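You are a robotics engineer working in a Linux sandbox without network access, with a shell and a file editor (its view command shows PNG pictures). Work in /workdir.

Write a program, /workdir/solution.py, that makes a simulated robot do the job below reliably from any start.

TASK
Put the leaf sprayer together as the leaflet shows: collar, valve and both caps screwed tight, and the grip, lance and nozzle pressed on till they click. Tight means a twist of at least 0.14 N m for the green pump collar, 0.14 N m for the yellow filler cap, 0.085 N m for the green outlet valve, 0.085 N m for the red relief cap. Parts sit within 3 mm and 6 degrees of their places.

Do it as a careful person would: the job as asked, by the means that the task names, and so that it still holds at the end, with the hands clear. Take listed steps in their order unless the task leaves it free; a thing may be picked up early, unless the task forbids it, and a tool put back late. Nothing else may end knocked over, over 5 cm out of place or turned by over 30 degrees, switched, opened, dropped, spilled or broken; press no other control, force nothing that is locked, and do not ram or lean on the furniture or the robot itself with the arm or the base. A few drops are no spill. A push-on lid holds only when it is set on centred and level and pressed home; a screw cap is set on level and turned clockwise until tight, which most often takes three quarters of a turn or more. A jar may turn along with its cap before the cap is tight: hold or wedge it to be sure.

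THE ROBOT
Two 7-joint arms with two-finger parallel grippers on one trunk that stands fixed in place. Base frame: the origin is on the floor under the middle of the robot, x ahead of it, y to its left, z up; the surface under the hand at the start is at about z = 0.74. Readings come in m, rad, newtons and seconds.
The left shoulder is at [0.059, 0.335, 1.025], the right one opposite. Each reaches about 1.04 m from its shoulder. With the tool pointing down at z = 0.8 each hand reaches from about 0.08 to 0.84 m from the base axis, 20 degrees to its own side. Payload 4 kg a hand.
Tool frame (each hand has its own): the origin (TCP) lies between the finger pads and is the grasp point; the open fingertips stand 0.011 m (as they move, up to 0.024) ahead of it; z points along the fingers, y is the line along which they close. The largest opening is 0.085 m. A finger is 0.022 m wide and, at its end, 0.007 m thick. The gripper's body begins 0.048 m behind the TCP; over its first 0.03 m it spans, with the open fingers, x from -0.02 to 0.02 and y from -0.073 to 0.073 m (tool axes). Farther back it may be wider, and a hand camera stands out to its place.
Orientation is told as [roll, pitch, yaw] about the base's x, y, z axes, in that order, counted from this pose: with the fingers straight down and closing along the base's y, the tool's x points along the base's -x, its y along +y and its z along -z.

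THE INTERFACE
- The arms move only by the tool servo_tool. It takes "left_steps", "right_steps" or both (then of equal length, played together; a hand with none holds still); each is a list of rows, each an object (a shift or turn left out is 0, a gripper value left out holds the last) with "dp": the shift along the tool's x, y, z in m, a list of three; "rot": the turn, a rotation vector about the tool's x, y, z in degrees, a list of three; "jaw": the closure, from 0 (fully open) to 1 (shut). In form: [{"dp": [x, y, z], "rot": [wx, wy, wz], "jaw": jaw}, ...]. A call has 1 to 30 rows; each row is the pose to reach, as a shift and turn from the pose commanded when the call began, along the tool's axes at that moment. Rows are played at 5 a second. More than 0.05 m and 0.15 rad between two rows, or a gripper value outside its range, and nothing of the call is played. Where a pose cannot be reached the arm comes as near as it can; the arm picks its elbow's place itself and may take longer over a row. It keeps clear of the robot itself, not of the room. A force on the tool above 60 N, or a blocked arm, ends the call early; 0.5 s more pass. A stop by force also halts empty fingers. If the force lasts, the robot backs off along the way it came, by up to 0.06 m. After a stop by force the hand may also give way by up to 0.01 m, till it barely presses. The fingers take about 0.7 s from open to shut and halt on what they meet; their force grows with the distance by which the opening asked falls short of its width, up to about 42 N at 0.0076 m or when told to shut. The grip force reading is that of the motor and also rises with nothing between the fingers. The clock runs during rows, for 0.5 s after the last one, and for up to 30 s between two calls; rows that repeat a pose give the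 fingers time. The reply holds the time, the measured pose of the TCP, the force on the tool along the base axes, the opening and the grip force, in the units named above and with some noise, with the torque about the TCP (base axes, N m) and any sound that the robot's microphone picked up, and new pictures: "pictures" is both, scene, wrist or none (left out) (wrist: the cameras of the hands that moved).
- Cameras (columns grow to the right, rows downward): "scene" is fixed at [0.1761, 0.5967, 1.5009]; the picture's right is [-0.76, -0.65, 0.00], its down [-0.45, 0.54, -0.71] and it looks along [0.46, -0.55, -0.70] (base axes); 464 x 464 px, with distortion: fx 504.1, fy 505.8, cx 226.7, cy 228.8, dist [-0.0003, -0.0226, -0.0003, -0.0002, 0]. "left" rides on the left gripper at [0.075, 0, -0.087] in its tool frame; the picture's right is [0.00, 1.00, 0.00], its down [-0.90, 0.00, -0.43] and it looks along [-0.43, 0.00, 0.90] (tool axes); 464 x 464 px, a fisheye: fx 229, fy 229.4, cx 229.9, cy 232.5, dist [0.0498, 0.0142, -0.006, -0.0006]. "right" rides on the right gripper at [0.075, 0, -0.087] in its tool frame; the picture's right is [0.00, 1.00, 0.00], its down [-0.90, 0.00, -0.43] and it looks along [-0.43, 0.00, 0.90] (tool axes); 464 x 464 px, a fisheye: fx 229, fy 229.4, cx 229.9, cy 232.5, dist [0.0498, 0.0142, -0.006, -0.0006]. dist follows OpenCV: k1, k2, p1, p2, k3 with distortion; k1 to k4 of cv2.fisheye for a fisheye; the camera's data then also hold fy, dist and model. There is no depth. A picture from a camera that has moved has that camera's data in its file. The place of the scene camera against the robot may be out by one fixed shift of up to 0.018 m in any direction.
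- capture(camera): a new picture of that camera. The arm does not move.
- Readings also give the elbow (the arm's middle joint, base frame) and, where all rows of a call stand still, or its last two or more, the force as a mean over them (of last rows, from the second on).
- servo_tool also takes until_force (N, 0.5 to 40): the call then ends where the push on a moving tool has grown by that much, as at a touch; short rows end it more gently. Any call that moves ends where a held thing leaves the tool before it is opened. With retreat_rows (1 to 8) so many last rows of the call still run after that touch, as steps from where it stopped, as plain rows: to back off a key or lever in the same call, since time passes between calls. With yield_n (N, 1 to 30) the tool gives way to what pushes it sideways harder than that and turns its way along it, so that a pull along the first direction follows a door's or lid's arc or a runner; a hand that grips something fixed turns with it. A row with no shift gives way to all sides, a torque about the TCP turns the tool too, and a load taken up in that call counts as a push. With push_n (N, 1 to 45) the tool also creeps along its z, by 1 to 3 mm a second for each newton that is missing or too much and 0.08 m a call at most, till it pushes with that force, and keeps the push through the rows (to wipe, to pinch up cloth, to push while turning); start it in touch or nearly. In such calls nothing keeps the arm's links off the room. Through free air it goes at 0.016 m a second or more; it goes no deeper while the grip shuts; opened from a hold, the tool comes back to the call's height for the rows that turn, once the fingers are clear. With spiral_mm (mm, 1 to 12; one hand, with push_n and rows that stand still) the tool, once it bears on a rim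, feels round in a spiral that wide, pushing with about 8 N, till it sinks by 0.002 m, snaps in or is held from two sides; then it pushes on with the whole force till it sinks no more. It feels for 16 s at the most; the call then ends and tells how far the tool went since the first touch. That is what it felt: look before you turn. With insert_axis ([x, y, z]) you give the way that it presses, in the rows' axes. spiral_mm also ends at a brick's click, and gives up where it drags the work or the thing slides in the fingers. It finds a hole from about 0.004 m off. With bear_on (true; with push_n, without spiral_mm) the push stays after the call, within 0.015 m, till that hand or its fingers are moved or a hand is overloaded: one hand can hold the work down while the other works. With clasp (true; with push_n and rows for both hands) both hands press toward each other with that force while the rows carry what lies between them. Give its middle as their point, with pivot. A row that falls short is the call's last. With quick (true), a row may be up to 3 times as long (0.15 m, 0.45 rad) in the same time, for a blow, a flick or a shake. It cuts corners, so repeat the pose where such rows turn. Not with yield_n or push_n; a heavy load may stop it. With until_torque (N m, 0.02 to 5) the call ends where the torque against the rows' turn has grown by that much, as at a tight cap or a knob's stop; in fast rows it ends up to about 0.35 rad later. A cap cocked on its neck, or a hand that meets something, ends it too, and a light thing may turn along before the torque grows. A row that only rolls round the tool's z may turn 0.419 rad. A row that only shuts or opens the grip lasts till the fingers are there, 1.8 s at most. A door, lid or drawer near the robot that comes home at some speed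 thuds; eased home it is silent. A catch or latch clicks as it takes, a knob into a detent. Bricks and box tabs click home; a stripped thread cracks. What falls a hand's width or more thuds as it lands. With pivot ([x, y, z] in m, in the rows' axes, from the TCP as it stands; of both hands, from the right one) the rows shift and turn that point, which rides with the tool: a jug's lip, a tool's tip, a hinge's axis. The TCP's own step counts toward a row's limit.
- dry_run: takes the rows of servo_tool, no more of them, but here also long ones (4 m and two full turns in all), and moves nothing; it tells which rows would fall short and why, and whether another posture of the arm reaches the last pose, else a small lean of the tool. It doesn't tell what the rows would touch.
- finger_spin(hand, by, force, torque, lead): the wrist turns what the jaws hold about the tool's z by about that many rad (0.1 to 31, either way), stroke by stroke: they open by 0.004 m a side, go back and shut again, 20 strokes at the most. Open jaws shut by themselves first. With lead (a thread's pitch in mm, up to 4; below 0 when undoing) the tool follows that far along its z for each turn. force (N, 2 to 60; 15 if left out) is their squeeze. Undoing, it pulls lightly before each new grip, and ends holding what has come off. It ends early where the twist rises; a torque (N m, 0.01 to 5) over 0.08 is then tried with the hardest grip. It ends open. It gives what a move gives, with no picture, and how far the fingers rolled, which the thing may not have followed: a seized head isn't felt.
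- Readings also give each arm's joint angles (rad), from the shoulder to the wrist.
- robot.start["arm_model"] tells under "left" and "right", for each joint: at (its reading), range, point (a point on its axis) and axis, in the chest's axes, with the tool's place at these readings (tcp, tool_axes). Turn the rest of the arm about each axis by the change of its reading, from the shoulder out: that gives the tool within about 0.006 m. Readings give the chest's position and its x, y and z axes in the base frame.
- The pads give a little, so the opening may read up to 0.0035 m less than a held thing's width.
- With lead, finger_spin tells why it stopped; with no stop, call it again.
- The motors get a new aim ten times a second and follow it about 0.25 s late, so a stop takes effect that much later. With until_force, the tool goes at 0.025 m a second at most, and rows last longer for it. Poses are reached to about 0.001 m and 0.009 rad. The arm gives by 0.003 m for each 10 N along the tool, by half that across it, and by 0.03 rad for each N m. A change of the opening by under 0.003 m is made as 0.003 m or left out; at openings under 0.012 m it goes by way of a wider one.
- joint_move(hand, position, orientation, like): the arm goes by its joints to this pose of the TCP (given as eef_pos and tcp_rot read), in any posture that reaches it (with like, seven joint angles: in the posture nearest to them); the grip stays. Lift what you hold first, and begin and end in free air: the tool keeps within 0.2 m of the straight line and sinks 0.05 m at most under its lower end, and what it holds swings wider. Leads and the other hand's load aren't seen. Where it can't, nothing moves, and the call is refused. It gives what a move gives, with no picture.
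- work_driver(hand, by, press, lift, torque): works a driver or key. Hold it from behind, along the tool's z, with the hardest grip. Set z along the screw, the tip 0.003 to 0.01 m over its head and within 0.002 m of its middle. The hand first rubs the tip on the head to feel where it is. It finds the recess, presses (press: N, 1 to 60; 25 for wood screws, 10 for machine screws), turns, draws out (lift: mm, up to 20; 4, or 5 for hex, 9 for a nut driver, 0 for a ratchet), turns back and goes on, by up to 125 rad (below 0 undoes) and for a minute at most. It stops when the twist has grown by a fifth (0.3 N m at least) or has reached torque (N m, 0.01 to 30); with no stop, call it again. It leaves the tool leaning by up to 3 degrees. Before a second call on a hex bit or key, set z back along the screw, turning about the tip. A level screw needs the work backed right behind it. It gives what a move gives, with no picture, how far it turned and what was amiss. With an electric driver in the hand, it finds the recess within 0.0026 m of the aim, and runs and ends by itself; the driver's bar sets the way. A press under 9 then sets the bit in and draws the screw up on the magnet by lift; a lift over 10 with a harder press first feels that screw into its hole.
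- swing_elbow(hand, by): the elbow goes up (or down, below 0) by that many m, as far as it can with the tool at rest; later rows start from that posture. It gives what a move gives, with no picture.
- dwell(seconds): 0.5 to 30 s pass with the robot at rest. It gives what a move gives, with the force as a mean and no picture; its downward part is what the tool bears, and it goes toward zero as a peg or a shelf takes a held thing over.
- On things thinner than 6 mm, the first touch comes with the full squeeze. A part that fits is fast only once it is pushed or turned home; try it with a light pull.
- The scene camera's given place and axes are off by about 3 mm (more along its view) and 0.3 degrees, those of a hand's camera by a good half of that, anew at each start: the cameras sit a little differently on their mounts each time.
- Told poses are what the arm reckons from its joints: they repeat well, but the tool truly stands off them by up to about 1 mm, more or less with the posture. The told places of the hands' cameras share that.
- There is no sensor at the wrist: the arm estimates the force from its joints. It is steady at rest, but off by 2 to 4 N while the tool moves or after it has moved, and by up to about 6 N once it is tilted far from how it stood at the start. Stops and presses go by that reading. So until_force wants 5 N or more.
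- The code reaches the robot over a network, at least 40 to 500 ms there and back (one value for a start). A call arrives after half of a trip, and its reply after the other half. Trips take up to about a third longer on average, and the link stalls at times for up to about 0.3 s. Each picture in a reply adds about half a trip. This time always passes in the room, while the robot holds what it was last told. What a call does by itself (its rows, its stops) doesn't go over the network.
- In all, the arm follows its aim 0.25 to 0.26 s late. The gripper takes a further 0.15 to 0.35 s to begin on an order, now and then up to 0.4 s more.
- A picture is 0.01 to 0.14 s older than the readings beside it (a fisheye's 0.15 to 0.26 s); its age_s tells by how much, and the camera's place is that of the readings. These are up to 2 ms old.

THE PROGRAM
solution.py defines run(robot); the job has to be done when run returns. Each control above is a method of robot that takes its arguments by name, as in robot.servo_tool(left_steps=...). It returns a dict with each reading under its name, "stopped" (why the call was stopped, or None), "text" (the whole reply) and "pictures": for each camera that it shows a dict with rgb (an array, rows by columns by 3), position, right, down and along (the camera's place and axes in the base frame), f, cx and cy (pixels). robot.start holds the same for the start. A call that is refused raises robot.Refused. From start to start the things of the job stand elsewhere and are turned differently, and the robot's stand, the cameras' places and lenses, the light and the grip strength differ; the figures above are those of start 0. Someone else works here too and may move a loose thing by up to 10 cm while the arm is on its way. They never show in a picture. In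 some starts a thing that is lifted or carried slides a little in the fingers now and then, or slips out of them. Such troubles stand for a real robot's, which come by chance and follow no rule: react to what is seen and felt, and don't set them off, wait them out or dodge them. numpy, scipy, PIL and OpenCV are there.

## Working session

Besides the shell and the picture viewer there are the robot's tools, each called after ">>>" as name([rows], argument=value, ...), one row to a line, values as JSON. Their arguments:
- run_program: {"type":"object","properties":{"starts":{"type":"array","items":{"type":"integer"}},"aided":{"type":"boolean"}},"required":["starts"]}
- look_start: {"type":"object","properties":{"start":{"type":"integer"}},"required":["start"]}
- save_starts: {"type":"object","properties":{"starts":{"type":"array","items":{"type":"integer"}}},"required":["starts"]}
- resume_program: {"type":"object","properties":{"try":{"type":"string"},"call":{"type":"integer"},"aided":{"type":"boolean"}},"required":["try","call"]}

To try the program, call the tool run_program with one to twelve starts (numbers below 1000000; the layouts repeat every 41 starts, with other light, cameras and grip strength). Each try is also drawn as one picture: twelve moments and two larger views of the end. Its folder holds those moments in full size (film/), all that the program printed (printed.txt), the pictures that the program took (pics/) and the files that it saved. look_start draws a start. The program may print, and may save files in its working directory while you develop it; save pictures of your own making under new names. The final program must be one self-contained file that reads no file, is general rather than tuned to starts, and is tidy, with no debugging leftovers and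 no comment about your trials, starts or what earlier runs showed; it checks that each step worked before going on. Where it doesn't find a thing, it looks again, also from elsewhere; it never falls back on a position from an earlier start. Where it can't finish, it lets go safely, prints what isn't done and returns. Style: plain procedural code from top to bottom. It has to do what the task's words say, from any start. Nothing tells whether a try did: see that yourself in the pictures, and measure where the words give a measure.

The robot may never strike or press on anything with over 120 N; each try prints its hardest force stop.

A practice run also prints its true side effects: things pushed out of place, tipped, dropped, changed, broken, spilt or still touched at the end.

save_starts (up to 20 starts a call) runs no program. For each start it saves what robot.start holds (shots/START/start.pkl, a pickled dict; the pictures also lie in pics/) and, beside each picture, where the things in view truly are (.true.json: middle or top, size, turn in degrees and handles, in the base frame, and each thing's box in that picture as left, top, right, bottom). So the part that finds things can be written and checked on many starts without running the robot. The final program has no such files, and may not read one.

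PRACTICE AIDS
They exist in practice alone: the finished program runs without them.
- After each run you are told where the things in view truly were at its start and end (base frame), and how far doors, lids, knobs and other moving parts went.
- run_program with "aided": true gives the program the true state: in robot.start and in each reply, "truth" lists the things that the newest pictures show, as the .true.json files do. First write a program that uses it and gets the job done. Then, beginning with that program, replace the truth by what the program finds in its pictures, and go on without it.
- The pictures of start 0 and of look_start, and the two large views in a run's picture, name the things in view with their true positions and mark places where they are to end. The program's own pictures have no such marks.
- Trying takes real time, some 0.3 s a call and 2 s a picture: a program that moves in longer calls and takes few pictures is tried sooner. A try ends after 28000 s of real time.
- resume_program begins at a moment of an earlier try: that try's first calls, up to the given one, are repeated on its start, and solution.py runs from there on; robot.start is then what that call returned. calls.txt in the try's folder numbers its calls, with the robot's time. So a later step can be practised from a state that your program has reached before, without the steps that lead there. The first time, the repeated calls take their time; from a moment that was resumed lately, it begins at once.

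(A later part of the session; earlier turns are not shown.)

>>> run_program(starts=[101,104,72,73,77,78,81,82], aided=true)

```text
start 101: the program ran to its end; ended at 1698 s after 693 calls; force stops 0; side effects: none; picture: runs/029_start101/film.png
truly, at the start (base frame, m): pump seal middle [0.448, 0.053, 0.75], turned 73.0 degrees; pump barrel middle [0.657, 0.399, 0.758], turned -12.0 degrees; valve ball middle [0.442, 0.172, 0.749], turned 92.0 degrees; pump plunger middle [0.67, 0.21, 0.803], turned -90.0 degrees; filler strainer middle [0.689, -0.505, 0.762], turned -4.0 degrees; dip tube middle [0.71, -0.4, 0.802], turned -90.0 degrees; nozzle filter middle [0.366, -0.22, 0.749], turned 107.0 degrees; relief poppet middle [0.466, 0.234, 0.763], turned 111.0 degrees; green pump collar middle [0.608, 0.214, 0.765], turned 115.0 degrees; black pump grip middle [0.738, 0.196, 0.763], turned -78.0 degrees; yellow filler cap middle [0.607, -0.472, 0.759], turned 70.0 degrees; green outlet valve middle [0.487, -0.224, 0.762], turned -156.0 degrees; brass lance middle [0.68, 0.29, 0.793], turned -90.0 degrees; orange nozzle middle [0.578, -0.26, 0.766], turned -90.0 degrees; red relief cap middle [0.55, -0.332, 0.763], turned -76.0 degrees; sprayer tank middle [0.61, -0.075, 0.81], turned -90.0 degrees
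truly, at the end (base frame, m): pump plunger middle [0.368, 0.221, 0.852], turned -136.0 degrees; nozzle filter middle [0.403, 0.163, 0.974], turned 53.0 degrees; green pump collar middle [0.368, 0.221, 0.861], turned 52.0 degrees; black pump grip middle [0.369, 0.221, 0.909], turned -163.0 degrees; yellow filler cap middle [0.366, 0.103, 0.854], turned 98.0 degrees; green outlet valve middle [0.401, 0.162, 0.869], turned -72.0 degrees; brass lance middle [0.403, 0.162, 0.931], turned -141.0 degrees; orange nozzle middle [0.396, 0.162, 0.981], turned -90.0 degrees; red relief cap middle [0.331, 0.163, 0.854], turned -42.0 degrees; muslin middle [0.547, -0.643, 0.757], its own corners [[0.653, -0.579, 0.741], [0.612, -0.685, 0.741], [0.574, -0.785, 0.761], [0.4, -0.572, 0.741]], 38% lying open
let go over the neck: seal
Trouble: the seal has slipped
Trouble: the ball lies otherwise than it seemed
let go over the neck: plunger
Trouble: the plunger has slipped
Trouble: the poppet is not where it was
Trouble: the poppet is not where it was
Trouble: the fingers met something on their way to the poppet
Trouble: the poppet is not where it was
let go over the neck: dip tube
Trouble: the dip tube has slipped
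Trouble: the filter is not where it was
Trouble: no free way for the left hand
The sprayer is put together.

start 104: the program ran to its end; ended at 1275 s after 596 calls; force stops 0; side effects: none; picture: runs/029_start104/film.png
truly, at the start (base frame, m): pump seal middle [0.477, -0.072, 0.753], turned 51.0 degrees; pump barrel middle [0.73, 0.328, 0.797], turned 80.0 degrees; valve ball middle [0.389, 0.202, 0.749], turned 14.0 degrees; pump plunger middle [0.67, 0.26, 0.803], turned -90.0 degrees; filler strainer middle [0.821, -0.257, 0.766], turned -155.0 degrees; dip tube middle [0.71, -0.35, 0.802], turned -90.0 degrees; nozzle filter middle [0.354, -0.087, 0.749], turned 42.0 degrees; relief poppet middle [0.525, 0.27, 0.763], turned 102.0 degrees; green pump collar middle [0.588, 0.437, 0.757], turned -130.0 degrees; black pump grip middle [0.614, 0.158, 0.763], turned -177.0 degrees; yellow filler cap middle [0.587, -0.396, 0.762], turned -122.0 degrees; green outlet valve middle [0.468, -0.305, 0.762], turned 109.0 degrees; brass lance middle [0.68, 0.34, 0.793], turned -90.0 degrees; orange nozzle middle [0.632, -0.293, 0.759], turned 117.0 degrees; red relief cap middle [0.491, -0.437, 0.755], turned -179.0 degrees; sprayer tank middle [0.61, -0.025, 0.81], turned -90.0 degrees
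truly, at the end (base frame, m): green pump collar middle [0.624, 0.062, 0.87], turned -126.0 degrees; black pump grip middle [0.624, 0.064, 0.918], turned 167.0 degrees; yellow filler cap middle [0.597, -0.053, 0.863], turned -135.0 degrees; green outlet valve middle [0.648, -0.003, 0.878], turned 74.0 degrees; brass lance middle [0.646, -0.002, 0.94], turned -178.0 degrees; orange nozzle middle [0.639, -0.001, 0.991], turned -102.0 degrees; red relief cap middle [0.576, 0.014, 0.863], turned -129.0 degrees; muslin middle [0.546, -0.592, 0.756], its own corners [[0.653, -0.529, 0.741], [0.612, -0.635, 0.741], [0.574, -0.737, 0.758], [0.384, -0.516, 0.742]], 40% lying open
let go over the neck: barrel
Trouble: the barrel has slipped
let go over the neck: poppet
Trouble: the poppet has slipped
let go over the neck: dip tube
Trouble: the dip tube has slipped
Trouble: the right hand was stopped on its way
Trouble: the nozzle lies otherwise than it seemed
The sprayer is put together.

start 72: the program ran to its end; ended at 1545 s after 665 calls; force stops 0; side effects: none; picture: runs/029_start72/film.png
truly, at the start (base frame, m): pump seal middle [0.455, -0.108, 0.751], turned -171.0 degrees; pump barrel middle [0.697, 0.04, 0.797], turned -67.0 degrees; valve ball middle [0.47, 0.256, 0.758], turned -143.0 degrees; pump plunger middle [0.67, 0.16, 0.803], turned -90.0 degrees; filler strainer middle [0.728, -0.214, 0.775], turned -155.0 degrees; dip tube middle [0.71, -0.45, 0.802], turned -90.0 degrees; nozzle filter middle [0.356, -0.319, 0.749], turned 132.0 degrees; relief poppet middle [0.527, 0.27, 0.763], turned -46.0 degrees; green pump collar middle [0.673, 0.34, 0.757], turned 32.0 degrees; yellow filler cap middle [0.602, -0.434, 0.762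], turned -3.0 degrees; green outlet valve middle [0.471, -0.309, 0.762], turned -78.0 degrees; brass lance middle [0.68, 0.24, 0.793], turned -90.0 degrees; orange nozzle middle [0.638, -0.311, 0.759], turned 39.0 degrees; red relief cap middle [0.527, -0.324, 0.763], turned -100.0 degrees; sprayer tank middle [0.61, -0.125, 0.81], turned -90.0 degrees; sprayer board middle [0.61, -0.1, 0.759], turned -90.0 degrees
truly, at the end (base frame, m): pump plunger middle [0.632, -0.033, 0.861], turned -115.0 degrees; green pump collar middle [0.632, -0.033, 0.87], turned -13.0 degrees; black pump grip middle [0.631, -0.034, 0.918], turned 121.0 degrees; yellow filler cap middle [0.599, -0.146, 0.863], turned 28.0 degrees; green outlet valve middle [0.652, -0.097, 0.878], turned 128.0 degrees; brass lance middle [0.65, -0.098, 0.94], turned -71.0 degrees; orange nozzle middle [0.643, -0.095, 0.991], turned -109.0 degrees; red relief cap middle [0.581, -0.078, 0.863], turned -115.0 degrees; muslin middle [0.547, -0.693, 0.757], its own corners [[0.653, -0.629, 0.741], [0.612, -0.735, 0.741], [0.574, -0.835, 0.761], [0.4, -0.622, 0.741]], 38% lying open
let go over the neck: barrel
Trouble: the barrel has slipped
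let go over the neck: plunger
Trouble: the plunger has slipped
let go over the neck: strainer
Trouble: the strainer has slipped
Trouble: the valve has slipped
The sprayer is put together.

start 73: the program ran to its end; ended at 1326 s after 628 calls; force stops 0; side effects: none; picture: runs/029_start73/film.png
truly, at the start (base frame, m): pump seal middle [0.456, -0.058, 0.744], turned -92.0 degrees; pump barrel middle [0.786, 0.061, 0.797], turned -22.0 degrees; valve ball middle [0.513, 0.236, 0.758], turned 8.0 degrees; pump plunger middle [0.72, 0.16, 0.803], turned -90.0 degrees; filler strainer middle [0.771, -0.171, 0.775], turned 52.0 degrees; dip tube middle [0.76, -0.45, 0.802], turned -90.0 degrees; nozzle filter middle [0.46, -0.228, 0.749], turned -23.0 degrees; relief poppet middle [0.586, 0.271, 0.763], turned 48.0 degrees; green pump collar middle [0.709, 0.321, 0.762], turned -54.0 degrees; black pump grip middle [0.657, 0.242, 0.763], turned 117.0 degrees; yellow filler cap middle [0.659, -0.544, 0.754], turned -121.0 degrees; green outlet valve middle [0.569, -0.274, 0.762], turned -93.0 degrees; brass lance middle [0.73, 0.24, 0.793], turned -90.0 degrees; orange nozzle middle [0.613, -0.412, 0.759], turned -7.0 degrees; red relief cap middle [0.499, -0.539, 0.754], turned -47.0 degrees; sprayer tank middle [0.66, -0.125, 0.81], turned -90.0 degrees
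truly, at the end (base frame, m): green pump collar middle [0.661, -0.058, 0.87], turned -154.0 degrees; black pump grip middle [0.662, -0.058, 0.918], turned 41.0 degrees; yellow filler cap middle [0.621, -0.169, 0.863], turned -68.0 degrees; green outlet valve middle [0.674, -0.122, 0.878], turned -138.0 degrees; brass lance middle [0.675, -0.124, 0.94], turned -75.0 degrees; orange nozzle middle [0.669, -0.122, 0.991], turned -106.0 degrees; red relief cap middle [0.607, -0.1, 0.863], turned -27.0 degrees; muslin middle [0.597, -0.693, 0.757], its own corners [[0.703, -0.629, 0.741], [0.662, -0.735, 0.741], [0.624, -0.835, 0.761], [0.45, -0.622, 0.741]], 38% lying open
let go over the neck: seal
Trouble: the seal has slipped
let go over the neck: barrel
Trouble: the barrel has slipped
Trouble: the collar has slipped
let go over the neck: strainer
Trouble: the strainer has slipped
Trouble: the right hand was stopped on its way
The sprayer is put together.

start 77: the program ran to its end; ended at 1280 s after 613 calls; force stops 0; side effects: none; picture: runs/029_start77/film.png
truly, at the start (base frame, m): pump seal middle [0.541, 0.14, 0.753], turned 146.0 degrees; pump barrel middle [0.762, 0.231, 0.797], turned 99.0 degrees; valve ball middle [0.579, 0.324, 0.758], turned 166.0 degrees; pump plunger middle [0.72, 0.31, 0.803], turned -90.0 degrees; filler strainer middle [0.782, -0.071, 0.775], turned -108.0 degrees; dip tube middle [0.76, -0.3, 0.802], turned -90.0 degrees; nozzle filter middle [0.54, -0.342, 0.758], turned 168.0 degrees; relief poppet middle [0.525, 0.302, 0.763], turned 62.0 degrees; green pump collar middle [0.672, 0.192, 0.765], turned -86.0 degrees; black pump grip middle [0.761, 0.114, 0.763], turned -39.0 degrees; yellow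 filler cap middle [0.678, -0.282, 0.762], turned -115.0 degrees; green outlet valve middle [0.49, -0.316, 0.753], turned -26.0 degrees; brass lance middle [0.73, 0.39, 0.793], turned -90.0 degrees; orange nozzle middle [0.613, -0.372, 0.75], turned -90.0 degrees; red relief cap middle [0.565, -0.11, 0.763], turned 75.0 degrees; sprayer tank middle [0.66, 0.025, 0.81], turned -90.0 degrees
truly, at the end (base frame, m): green pump collar middle [0.679, 0.108, 0.87], turned -112.0 degrees; black pump grip middle [0.68, 0.108, 0.918], turned -54.0 degrees; yellow filler cap middle [0.651, -0.006, 0.863], turned -99.0 degrees; green outlet valve middle [0.698, 0.045, 0.878], turned -122.0 degrees; brass lance middle [0.7, 0.044, 0.94], turned -126.0 degrees; orange nozzle middle [0.694, 0.045, 0.991], turned -103.0 degrees; red relief cap middle [0.63, 0.06, 0.863], turned 91.0 degrees; muslin middle [0.597, -0.543, 0.757], its own corners [[0.703, -0.479, 0.741], [0.662, -0.585, 0.741], [0.624, -0.685, 0.761], [0.45, -0.472, 0.741]], 38% lying open
let go over the neck: seal
Trouble: the seal has slipped
let go over the neck: plunger
Trouble: the plunger has slipped
let go over the neck: strainer
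Trouble: the strainer has slipped
The sprayer is put together.

start 78: the program ran to its end; ended at 1306 s after 653 calls; force stops 0; side effects: none; picture: runs/029_start78/film.png
truly, at the start (base frame, m): pump seal middle [0.589, 0.041, 0.753], turned 5.0 degrees; pump barrel middle [0.628, 0.326, 0.788], turned 8.0 degrees; valve ball middle [0.528, 0.246, 0.758], turned 27.0 degrees; pump plunger middle [0.72, 0.16, 0.803], turned -90.0 degrees; filler strainer middle [0.775, -0.11, 0.775], turned 176.0 degrees; dip tube middle [0.76, -0.45, 0.802], turned -90.0 degrees; nozzle filter middle [0.552, -0.212, 0.758], turned -148.0 degrees; relief poppet middle [0.526, 0.195, 0.763], turned 15.0 degrees; green pump collar middle [0.741, 0.334, 0.757], turned 71.0 degrees; black pump grip middle [0.678, 0.223, 0.763], turned 131.0 degrees; yellow filler cap middle [0.657, -0.468, 0.762], turned -27.0 degrees; green outlet valve middle [0.544, -0.441, 0.762], turned -54.0 degrees; brass lance middle [0.73, 0.24, 0.793], turned -90.0 degrees; orange nozzle middle [0.61, -0.344, 0.759], turned -89.0 degrees; red relief cap middle [0.436, -0.349, 0.754], turned -176.0 degrees; sprayer tank middle [0.66, -0.125, 0.81], turned -90.0 degrees
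truly, at the end (base frame, m): pump plunger middle [0.67, -0.048, 0.861], turned 157.0 degrees; green pump collar middle [0.67, -0.048, 0.87], turned 13.0 degrees; black pump grip middle [0.671, -0.049, 0.918], turned 40.0 degrees; yellow filler cap middle [0.635, -0.161, 0.863], turned 14.0 degrees; green outlet valve middle [0.685, -0.113, 0.878], turned -135.0 degrees; brass lance middle [0.687, -0.114, 0.94], turned -72.0 degrees; orange nozzle middle [0.68, -0.112, 0.991], turned -108.0 degrees; red relief cap middle [0.618, -0.093, 0.863], turned -119.0 degrees; muslin middle [0.597, -0.693, 0.757], its own corners [[0.703, -0.629, 0.741], [0.662, -0.735, 0.741], [0.624, -0.835, 0.761], [0.45, -0.622, 0.741]], 38% lying open
let go over the neck: barrel
Trouble: the barrel has slipped
let go over the neck: plunger
Trouble: the plunger has slipped
let go over the neck: filter
Trouble: the filter has slipped
The sprayer is put together.

start 81: the program ran to its end; ended at 1694 s after 741 calls; force stops 0; side effects: none; picture: runs/029_start81/film.png
truly, at the start (base frame, m): pump seal middle [0.445, 0.065, 0.744], turned -63.0 degrees; pump barrel middle [0.781, 0.35, 0.797], turned -106.0 degrees; valve ball middle [0.489, 0.31, 0.749], turned 135.0 degrees; pump plunger middle [0.72, 0.26, 0.803], turned -90.0 degrees; filler strainer middle [0.835, -0.145, 0.766], turned 130.0 degrees; dip tube middle [0.76, -0.35, 0.802], turned -90.0 degrees; nozzle filter middle [0.561, -0.323, 0.758], turned -21.0 degrees; relief poppet middle [0.538, 0.242, 0.763], turned 163.0 degrees; green pump collar middle [0.629, 0.293, 0.765], turned -168.0 degrees; black pump grip middle [0.776, 0.267, 0.763], turned -24.0 degrees; yellow filler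 cap middle [0.664, -0.272, 0.762], turned 160.0 degrees; green outlet valve middle [0.493, -0.31, 0.755], turned -147.0 degrees; brass lance middle [0.73, 0.34, 0.793], turned -90.0 degrees; orange nozzle middle [0.628, -0.21, 0.766], turned -90.0 degrees; red relief cap middle [0.603, -0.385, 0.763], turned 164.0 degrees; sprayer tank middle [0.66, -0.025, 0.81], turned -90.0 degrees
truly, at the end (base frame, m): nozzle filter middle [0.688, -0.016, 0.983], turned -16.0 degrees; green pump collar middle [0.676, 0.051, 0.87], turned 142.0 degrees; black pump grip middle [0.675, 0.05, 0.918], turned -55.0 degrees; yellow filler cap middle [0.633, -0.059, 0.863], turned 169.0 degrees; green outlet valve middle [0.686, -0.017, 0.878], turned -76.0 degrees; brass lance middle [0.688, -0.016, 0.94], turned -72.0 degrees; orange nozzle middle [0.682, -0.014, 0.991], turned -111.0 degrees; muslin middle [0.596, -0.594, 0.757], its own corners [[0.703, -0.53, 0.741], [0.662, -0.635, 0.741], [0.623, -0.735, 0.761], [0.449, -0.522, 0.741]], 38% lying open
Trouble: the left hand was stopped on its way
let go over the neck: plunger
Trouble: the plunger has slipped
let go over the neck: dip tube
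Trouble: the dip tube has slipped
Trouble: the dip tube is not where it was
Trouble: the dip tube is not where it was
Trouble: no hand can take the dip tube
Trouble: the dip tube is not to be seen
let go over the neck: filter
Trouble: the filter has slipped
Trouble: the nozzle is not where it was
The sprayer is put together.

start 82: the program ran to its end; ended at 1750 s after 709 calls; force stops 0; side effects: none; picture: runs/029_start82/film.png
truly, at the start (base frame, m): pump seal middle [0.49, -0.128, 0.749], turned 109.0 degrees; pump barrel middle [0.731, 0.333, 0.788], turned -91.0 degrees; valve ball middle [0.469, 0.151, 0.749], turned -95.0 degrees; pump plunger middle [0.72, 0.16, 0.803], turned -90.0 degrees; filler strainer middle [0.796, -0.208, 0.775], turned 156.0 degrees; dip tube middle [0.76, -0.45, 0.802], turned -90.0 degrees; nozzle filter middle [0.49, -0.265, 0.749], turned 100.0 degrees; relief poppet middle [0.511, 0.323, 0.754], turned -24.0 degrees; green pump collar middle [0.661, 0.086, 0.765], turned 0.0 degrees; black pump grip middle [0.643, 0.316, 0.756], turned -136.0 degrees; yellow filler cap middle [0.68, -0.4, 0.762], turned -90.0 degrees; green outlet valve middle [0.483, -0.424, 0.753], turned -3.0 degrees; brass lance middle [0.73, 0.24, 0.793], turned -90.0 degrees; orange nozzle middle [0.628, -0.31, 0.766], turned -90.0 degrees; red relief cap middle [0.571, -0.481, 0.763], turned -118.0 degrees; sprayer tank middle [0.66, -0.125, 0.81], turned -90.0 degrees
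truly, at the end (base frame, m): pump plunger middle [0.655, -0.046, 0.861], turned -97.0 degrees; filler strainer middle [0.642, -0.163, 0.845], turned -164.0 degrees; dip tube middle [0.76, -0.45, 0.802], turned -90.0 degrees; nozzle filter middle [0.49, -0.265, 0.749], turned 100.0 degrees; relief poppet middle [0.612, -0.1, 0.856], turned -93.0 degrees; green pump collar middle [0.655, -0.046, 0.87], turned -53.0 degrees; black pump grip middle [0.656, -0.047, 0.918], turned 165.0 degrees; yellow filler cap middle [0.68, -0.4, 0.762], turned -90.0 degrees; green outlet valve middle [0.483, -0.424, 0.753], turned -3.0 degrees; brass lance middle [0.73, 0.24, 0.793], turned -90.0 degrees; orange nozzle middle [0.628, -0.31, 0.766], turned -90.0 degrees; red relief cap middle [0.571, -0.481, 0.763], turned -118.0 degrees; muslin middle [0.596, -0.694, 0.757], its own corners [[0.703, -0.63, 0.741], [0.662, -0.735, 0.741], [0.623, -0.835, 0.761], [0.449, -0.622, 0.741]], 38% lying open
let go over the neck: plunger
Trouble: the plunger has slipped
let go over the neck: strainer
Trouble: the strainer has slipped
Trouble: no hand can take the strainer
Trouble: the strainer is not to be seen
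Trouble: the strainer is not to be seen
Trouble: the strainer is not to be seen
Trouble: the strainer is not to be seen
Trouble: the strainer is not to be seen
Trouble: the strainer is not to be seen
Trouble: the strainer is not to be seen
Not done: strainer, red cap, yellow cap, dip tube, valve, lance, filter, nozzle
```

```bash
cd /workdir; ls; ls runs | tail -12; wc -l src/*.py; cat dev/over.py
```

```text
dev
pics
runs
shots
solution.py
src
start0
027_start110
027_start111
027_start112
028_start111
029_start101
029_start104
029_start72
029_start73
029_start77
029_start78
029_start81
029_start82
  108 src/a_const.py
  222 src/b_geom.py
   93 src/c_world.py
  299 src/d_motion.py
  226 src/e_vision.py
  229 src/f_find.py
  185 src/g_look.py
  263 src/h_plan.py
  411 src/i_steps.py
 2036 total

# ---- development: opens the fingers over the neck, or takes a part too deep, to exercise the recovery
def _plan():
    if not hasattr(D,'over'):
        D.r2=np.random.default_rng(int(1e4*abs(state.robot.start['left_eef_pos'][0]+3*state.robot.start['right_eef_pos'][1]))+3)
        ns=[str(n) for n in D.r2.permutation(['seal','barrel','plunger','poppet','strainer','dip tube','filter'])]; D.over=ns[:3]; D.deep=ns[3:]; L('OVER',D.over,'DEEP',D.deep)
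_lower=lower
def lower(hand,way,offset):
    _plan(); name=state.held[hand][0]
    if name in D.over:
        D.over.remove(name); z=PARTS[name]['mouth']+D.r2.uniform(-6,10)*(name!='seal')+4*(name=='seal')
        play(hand,line(state.aim[hand],tool_for(hand,state.tank@on_neck(name,z)),4.5),until_force=7)
        set_jaws(hand,opening(hand)+8); glide(hand,backed(state.aim[hand],45)); set_jaws(hand,0); L('DEV OVER',name,z); print('let go over the neck:',name)
        raise Trouble('the %s has slipped'%name)
    return _lower(hand,way,offset)
_take2=take
def take(name,plan):
    _plan()
    if name in D.deep and name!='seal' and state.loose[name][2,2]>.99:
        D.deep.remove(name); true=plan.grasp; _feel=globals()['feel']
        def f(hand,*goals,**k): return _feel(hand,*goals[:-1],shifted(goals[-1],-4.5*Z),**k)
        globals()['feel']=f; L('DEV DEEP',name)
        try: return _take2(name,plan)
        finally: globals()['feel']=_feel
    return _take2(name,plan)
wrap('has_dropped_in',lambda r,n:'%s %s'%(r,tseat(n) if r else ''))
wrap('bring',lambda r,h,*a:'target z %.1f'%(r[0][2,3]-BOARD_TOP))
```

```bash
cd /workdir; cat src/i_steps.py
```

```text
# ---------------------------------------------------------------- handling the parts

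def holds(hand, width):
    """Whether the fingers stand as far apart as a part of this width makes them."""
    return -3 < opening(hand) - width < 1.8


def let_go(hand, extra=8):
    """Opens the fingers a little and backs away."""
    state.held.pop(hand, None)
    set_jaws(hand, opening(hand) + extra)
    glide(hand, backed(state.aim[hand], 45), step=20)


def miss(name, words):
    """Notes that a part was not to be had where it seemed to lie, so that it is looked for anew. Gives the trouble."""
    state.lost[name] = middle(name, state.loose.pop(name))
    state.misses[name].append(state.lost[name])
    return Trouble(words % name)


def take(name, plan):
    """Measures a loose part from nearby, grips it and lifts it."""
    hand, before = plan.hand, state.loose[name]
    travel(hand, backed(before @ plan.grasp, 45), plan.width + plan.extra)
    if not look_closely(name, photograph(hand)):
        raise miss(name, "the %s is not where it was")
    tool = state.loose[name] @ plan.grasp
    far, bent = gap(before @ plan.grasp, tool)
    if far > 8 or bent > 10 or crowding(tool, plan.width, plan.extra, obstacles(name), bold=True) is None:
        raise Trouble("the %s lies otherwise than it seemed" % name)
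    if feel(hand, backed(tool, 36), tool) > 2.5:
        glide(hand, backed(tool, 45))
        raise miss(name, "the fingers met something on their way to the %s")
    set_jaws(hand, 0)
    if not holds(hand, plan.width):
        let_go(hand, max(plan.width + plan.extra - opening(hand), 8))
        raise miss(name, "the fingers missed the %s")
    state.held[hand], state.width, state.misses[name] = (name, inverse(plan.grasp)), plan.width, []
    del state.loose[name]
    glide(hand, shifted(state.aim[hand], 35 * Z), step=15)


def check_hold(hand, margin):
    """Looks how the part sits in the fingers. Gives the picture."""
    picture, name = photograph(hand), state.held[hand][0]
    if not holds(hand, state.width):
        raise Trouble("the %s has slipped" % name)
    look_in_hand(hand, picture, margin)
    return picture


def tool_for(hand, T):
    """The tool's pose that brings the held part to T; a round part may keep its turn about its axis."""
    name, H = state.held[hand]
    return spun_like(name, T, state.aim[hand] @ H) @ inverse(H)


def bring(hand, targets, margin=0.16):
    """Carries the held part to above the best of the targets. Gives the part's pose at that, and a picture."""
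    name = state.held[hand][0]
    for _ in range(3):
        place = plan_place(hand, targets)
        if place is None:
            raise Trouble("the %s cannot be set down in this grasp" % name)
        before = state.held[hand][1]
        travel(hand, shifted(place.tool, place.target.rise * Z))
        picture = check_hold(hand, margin)
        if name == "nozzle" and place.target.final and slant(place.tool) > 60:
            look_at_spout(hand)
        far, bent = gap(inverse(before), inverse(state.held[hand][1]))
        if far < 2.5 and bent < 4:
            break
    return place.target.pose @ turn(Z, place.spin), picture


def set_down(hand, targets):
    """Puts the held part down at one of the targets and looks how it has come to rest."""
    name = state.held[hand][0]
    target = bring(hand, targets)[0]
    feel(hand, tool_for(hand, shifted(target, -Z)), step=2.5)
    state.loose[name] = measured(hand) @ state.held[hand][1]
    let_go(hand)
    state.album = []
    if not look_closely(name, photograph(hand)):
        search_round(name, middle(name, state.loose[name]))


def lay_down(hand, lying, lift):
    """Lowers what a hand holds onto a clear spot till it touches. The fingers may touch sooner by lift."""
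    name = state.held[hand][0]
    place = plan_place(hand, stopovers(name, lying, lift))
    if place is None:
        raise Trouble("the %s cannot be set down in this grasp" % name)
    travel(hand, shifted(place.tool, place.target.rise * Z))
    feel(hand, shifted(place.tool, -(1 + lift) * Z))


def put_away(hand):
    """Frees a hand after a mishap: what is still between its fingers is set down first."""
    for lift, lying in itertools.product((0, 8, 20), (False, True)):
        if set_jaws(hand, 0) < 2 or attempt(lay_down, hand, lying, lift):
            break
    name, H = state.held[hand]
    state.lost[name] = middle(name, measured(hand) @ H)
    let_go(hand)


def push_clear(name):
    """Pushes a part out of a tight spot with the shut fingers."""
    push = plan_push(name)
    if push is None:
        raise miss(name, "no hand can take the %s")
    travel(push.hand, backed(push.start, 45), 0)
    if feel(push.hand, push.start) < 2.5:
        feel(push.hand, push.end)
    glide(push.hand, backed(measured(push.hand), 45))
    state.lost[name] = middle(name, state.loose.pop(name)) + (push.end - push.start)[:3, 3] / 2


def locate(name):
    """Whether it is known where a loose part lies; it is searched for if need be."""
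    return name in state.loose or search_round(name, state.lost.get(name, carry(state.board, -150 * X)))


def fetch(name):
    """Takes a part in a grasp that suits its place, setting it down on the way where that is needed. Gives the hand."""
    for _ in range(4):
        if not locate(name):
            raise Trouble("the %s is not to be seen" % name)
        plan = plan_fetch(name)
        if not plan:
            push_clear(name)
            continue
        take(name, plan)
        if plan.targets[0].final:
            return plan.hand
        set_down(plan.hand, plan.targets)
    raise Trouble("no grasp suits the %s" % name)


# ---------------------------------------------------------------- setting the parts on

def held_height(hand):
    """The height above the tank's bottom of the held part's lower end."""
    return (inverse(state.tank) @ measured(hand) @ state.held[hand][1])[2, 3]


def way_in(name):
    """The poses in the tank's frame by which a part goes onto its neck. The collar first meets the leaning rod."""
    part = PARTS[name]
    low = part["rest"] + (part["drop"] if name == "ball" else -6)
    if name != "collar":
        return [on_neck(name, z) for z in (part["mouth"] + 3, max(part["mouth"] - 5, low), low)]
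    rod = carry(state.mounted["plunger"], height("plunger") * Z)
    aside = (rod - on_neck(name, 0)[:3, 3]) * [1, 1, 0]
    return [shifted(on_neck(name, z), share * aside)
            for z, share in ((part["mouth"] + 3, 1), (rod[2] - 24, 1), (rod[2] - 32, 1), (rod[2] - 33, 0), (low, 0))]


def lower(hand, way, offset):
    """Lowers the held part along what is left of the way till it meets something: slowly where it enters."""
    poses, before = [], state.aim[hand]
    for T in way:
        if T[2, 3] < held_height(hand):
            tool = shifted(tool_for(hand, state.tank @ T), offset)
            poses, before = poses + line(before, tool, 2 if poses and gap(before, tool)[0] < 16 else 4.5), tool
    play(hand, poses, until_force=7)
    return held_height(hand)


def feel_for_hole(hand):
    """Bears lightly on a rim and goes round in a widening spiral. Gives the shift at which the part sank, or None."""
    touch, along = measured(hand), np.sqrt(np.arange(28) / 27)[:, None]
    spiral = 3.2 * along * (np.cos(15 * along) * X + np.sin(15 * along) * Y)
    for shifts in np.split(spiral, 7):
        play(hand, [pushing(hand, shifted(touch, by), 6) for by in shifts])
        if measured(hand)[2, 3] < touch[2, 3] - 2.5:
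            return shifts[-2]
    play(hand, [touch])
    return None


def insert(hand, name):
    """Sets the held part on its neck, and feels by how deep it goes whether it is in."""
    part, state.clicked = PARTS[name], False
    for margin in (0.16, 0.08, 0.04):
        target, picture = bring(hand, neck_targets(name, LEEWAY), margin)
        if not track_tank(picture):
            relocate_tank([hand])
            target = bring(hand, neck_targets(name, LEEWAY))[0]
        lowest, highest, offset = part["rest"] - 4.5, max(part["rest"] + 1, target[2, 3] - state.tank[2, 3]) + 2, 0 * X
        for rim in range(3):
            depth = lower(hand, way_in(name), offset)
            if state.clicked or lowest < depth < highest:
                return
            shift = feel_for_hole(hand) if depth > lowest and rim < 2 else None
            if shift is None:
                break
            offset = offset + shift
        glide(hand, shifted(state.aim[hand], max(part["mouth"] + 8 - held_height(hand), 5) * Z))
    if name == "plunger" and depth < lowest:
        take_back("ball")
    raise Trouble("the %s does not come to its seat" % name)


def ease_off(hand):
    """Takes the push off a tool that bears on something."""
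    way = line(state.aim[hand], measured(hand), 6)
    play(hand, way + way[-1:])


def press(hand):
    """Pushes straight down from where the tool stands, harder and harder till a click is heard."""
    for newtons in (16, 26, 36):
        if not state.clicked:
            way = line(state.aim[hand], pushing(hand, measured(hand), newtons), 3)
            play(hand, way + way[-1:] * 2)
    ease_off(hand)
    return state.clicked


def take_back(name):
    """Notes that a part is not on its neck after all."""
    state.lost[name] = middle(name, state.tank @ state.mounted.pop(name))


def sits(name, picture):
    """Looks whether a part sits on its neck: in the picture, and then from the side where that leaves a doubt."""
    pictures = [picture if track_tank(picture) else relocate_tank()]
    top = carry(state.tank @ state.mounted[name], (height(name) - 8) * Z)
    for look in range(3):
        if look:
            pictures += view(top, 55, unlike=pictures, slopes=(45, 180))
        if name == "ball" or name != "plunger" and look_at_seat(name, pictures):
            return True
    return name == "plunger" and look_at_rod(pictures[-2:])


def check_seat(name, picture):
    """A part that was felt to go in, but is not seen on its neck and is found lying about, counts as loose again."""
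    if sits(name, picture):
        return
    seat = state.mounted[name]
    take_back(name)
    if search_round(name, state.lost[name]):
        raise Trouble("the %s does not sit right" % name)
    state.mounted[name] = seat


def has_dropped_in(name):
    """Whether a part that was last seen over its neck has dropped into its seat. It counts as mounted then.

    A ball that is nowhere to be seen may be in the barrel too: the plunger will feel that.
    """
    seat, found = on_neck(name, PARTS[name]["rest"]), locate(name)
    last_seen = middle(name, state.loose[name]) if found else state.lost[name]
    aside = np.hypot(*carry(inverse(state.tank @ seat), last_seen)[:2])
    if "home" in PARTS[name] or aside > 28 and (found or name != "ball"):
        return False
    picture, state.mounted[name] = relocate_tank(), seat
    if not sits(name, picture):
        del state.mounted[name]
        return False
    state.loose.pop(name, None)
    return True


# ---------------------------------------------------------------- screwing

def wind(hand, tool, axis, degrees, newtons):
    """Bears down on the gripped cap and turns it clockwise. Gives the tool's new pose."""
    goal = pushing(hand, tool, newtons)
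    if gap(goal, state.aim[hand])[0] > 2:
        play(hand, line(state.aim[hand], goal, 5) + [goal])
    way = [shifted(swung(tool, axis, -by), -by / 360 * THREAD_LEAD * Z)
           for by in np.linspace(0, degrees, int(np.ceil(degrees / 8)) + 1)[1:]]
    if not play(hand, [pushing(hand, T, newtons) for T in way + way[-1:]]):
        raise Trouble("the hand was stopped as it turned")
    return way[-1]


def tank_follows(hand, axis, degrees):
    """By how many degrees the tank has turned along with a cap."""
    before = state.tank
    turned = [swung(before, axis, -by) for by in np.arange(min(degrees, 8), degrees + 1, 8)]
    if not track_tank(photograph(hand), turned):
        raise Trouble("the tank is not where it was")
    return wrapped(heading(before[:3, 0]) - heading(state.tank[:3, 0]))


def stroke(name, plan, tool):
    """Grips the cap and turns it as far as the hand goes. True if it is tight then.

    The hand bears down meanwhile, so that friction holds the tank against twice the twist that is asked for.
    The cap is tight where the tank, so held, begins to turn along; that is watched for in small steps.
    """
    part, hand, axis, left = PARTS[name], plan.hand, (tool @ inverse(plan.grasp))[:3, 3], plan.span
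    set_jaws(hand, 0)
    try:
        if not holds(hand, part["width"]):
            raise Trouble("the fingers missed the %s" % name)
        while left >= 4:
            degrees = min(left, np.clip(FREE_TURN - state.turned[name], 4, 110))
            tool = wind(hand, tool, axis, degrees, 2 * part["twist"] / TANK_HOLD - TANK_WEIGHT)
            followed = tank_follows(hand, axis, degrees)
            state.turned[name] += degrees - followed
            state.mounted[name][2, 3] = max(part["rest"] - state.turned[name] / 360 * THREAD_LEAD, part["home"])
            if followed > 0.55 * degrees and left < plan.span:
                return True
            left -= degrees
        return False
    finally:
        ease_off(hand)
        set_jaws(hand, part["width"] + 9)
        settle(hand)


def screw(name):
    """Turns a cap clockwise, stroke by stroke, till it is tight."""
    plan = plan_stroke(name)
    if plan is None:
        raise Trouble("no hand can turn the %s" % name)
    hand = plan.hand

    def first_pose():
        return state.tank @ on_neck(name, state.mounted[name][2, 3]) @ turn(Z, plan.yaw) @ plan.grasp

    travel(hand, backed(first_pose(), 40), PARTS[name]["width"] + 9)
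    for count in range(1000 // plan.span + 1):
        expected = first_pose()
        if not track_tank(photograph(hand)) or gap(expected, first_pose())[0] > (3.5 if count else 8):
            raise Trouble("the tank is not where it was")
        tool = first_pose()
        if feel(hand, *[backed(tool, 32)][count:], tool) > 2.5:
            raise Trouble("the fingers met something on their way to the %s" % name)
        if stroke(name, plan, tool):
            state.tight.add(name)
            glide(hand, backed(state.aim[hand], 40))
            return
        end = state.aim[hand]
        axis, back = (end @ inverse(plan.grasp))[:3, 3], (heading(tool[:3, 1]) - heading(end[:3, 1])) % 360
        way = [swung(end, axis, by) for by in np.linspace(0, back, int(back / 8.2) + 2)[1:]]
        play(hand, way + way[-1:])
        settle(hand)
    raise Trouble("the %s does not get tight" % name)


# ---------------------------------------------------------------- the job

def is_pressed(name):
    return "home" in PARTS[name] and "twist" not in PARTS[name]


def mount(name):
    """One step of the leaflet."""
    part = PARTS[name]
    if name not in state.mounted and not has_dropped_in(name):
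        hand = fetch(name)
        insert(hand, name)
        if is_pressed(name) and not press(hand):
            raise Trouble("the %s does not click" % name)
        state.mounted[name], state.turned[name] = on_neck(name, part["home" if is_pressed(name) else "rest"]), 0
        if name == "collar":
            state.mounted["plunger"] = on_neck("plunger", PARTS["plunger"]["rest"])
        let_go(hand)
        if not is_pressed(name):
            check_seat(name, photograph(hand))
    if "twist" in part:
        screw(name)


def recover(name):
    """After a step has gone wrong: frees the hands, and looks at the tank and at the loose part under this one."""
    for hand in list(state.held):
        put_away(hand)
    picture = relocate_tank()
    below = [n for n in state.mounted if PARTS[n]["neck"] == PARTS[name]["neck"]]
    covered = name in state.loose and gap(state.loose[name], state.tank @ on_neck(name, PARTS[name]["rest"]))[0] < 12
    if below and "home" not in PARTS[below[-1]] and not covered:
        check_seat(below[-1], picture)


def begin(robot):
    state.robot, state.reading, state.clicked, state.at_work = robot, robot.start, False, None
    state.aim, state.mount = {hand: measured(hand) for hand in HANDS}, {hand: np.eye(4) for hand in HANDS}
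    state.held, state.loose, state.lost, state.mounted, state.turned, state.white = {}, {}, {}, {}, {}, {}
    state.tank, state.board, state.album, state.tight = None, None, [], set()
    state.shunned, state.misses = {hand: [] for hand in HANDS}, {name: [] for name in PARTS}


def to_do():
    return [name for name, part in PARTS.items() if name not in (state.tight if "twist" in part else state.mounted)]


def run(robot):
    begin(robot)
    if attempt(survey) or attempt(survey):
        tries = dict.fromkeys(PARTS, 0)
        while to_do() and tries[to_do()[0]] < 9:
            name = to_do()[0]
            tries[name] += 1
            if attempt(mount, name):
                state.shunned = {hand: [] for hand in HANDS}
            else:
                attempt(recover, name)
    for hand in HANDS:
        attempt(park, hand)
    print("Not done: " + ", ".join(to_do()) if to_do() else "The sprayer is put together.")
```

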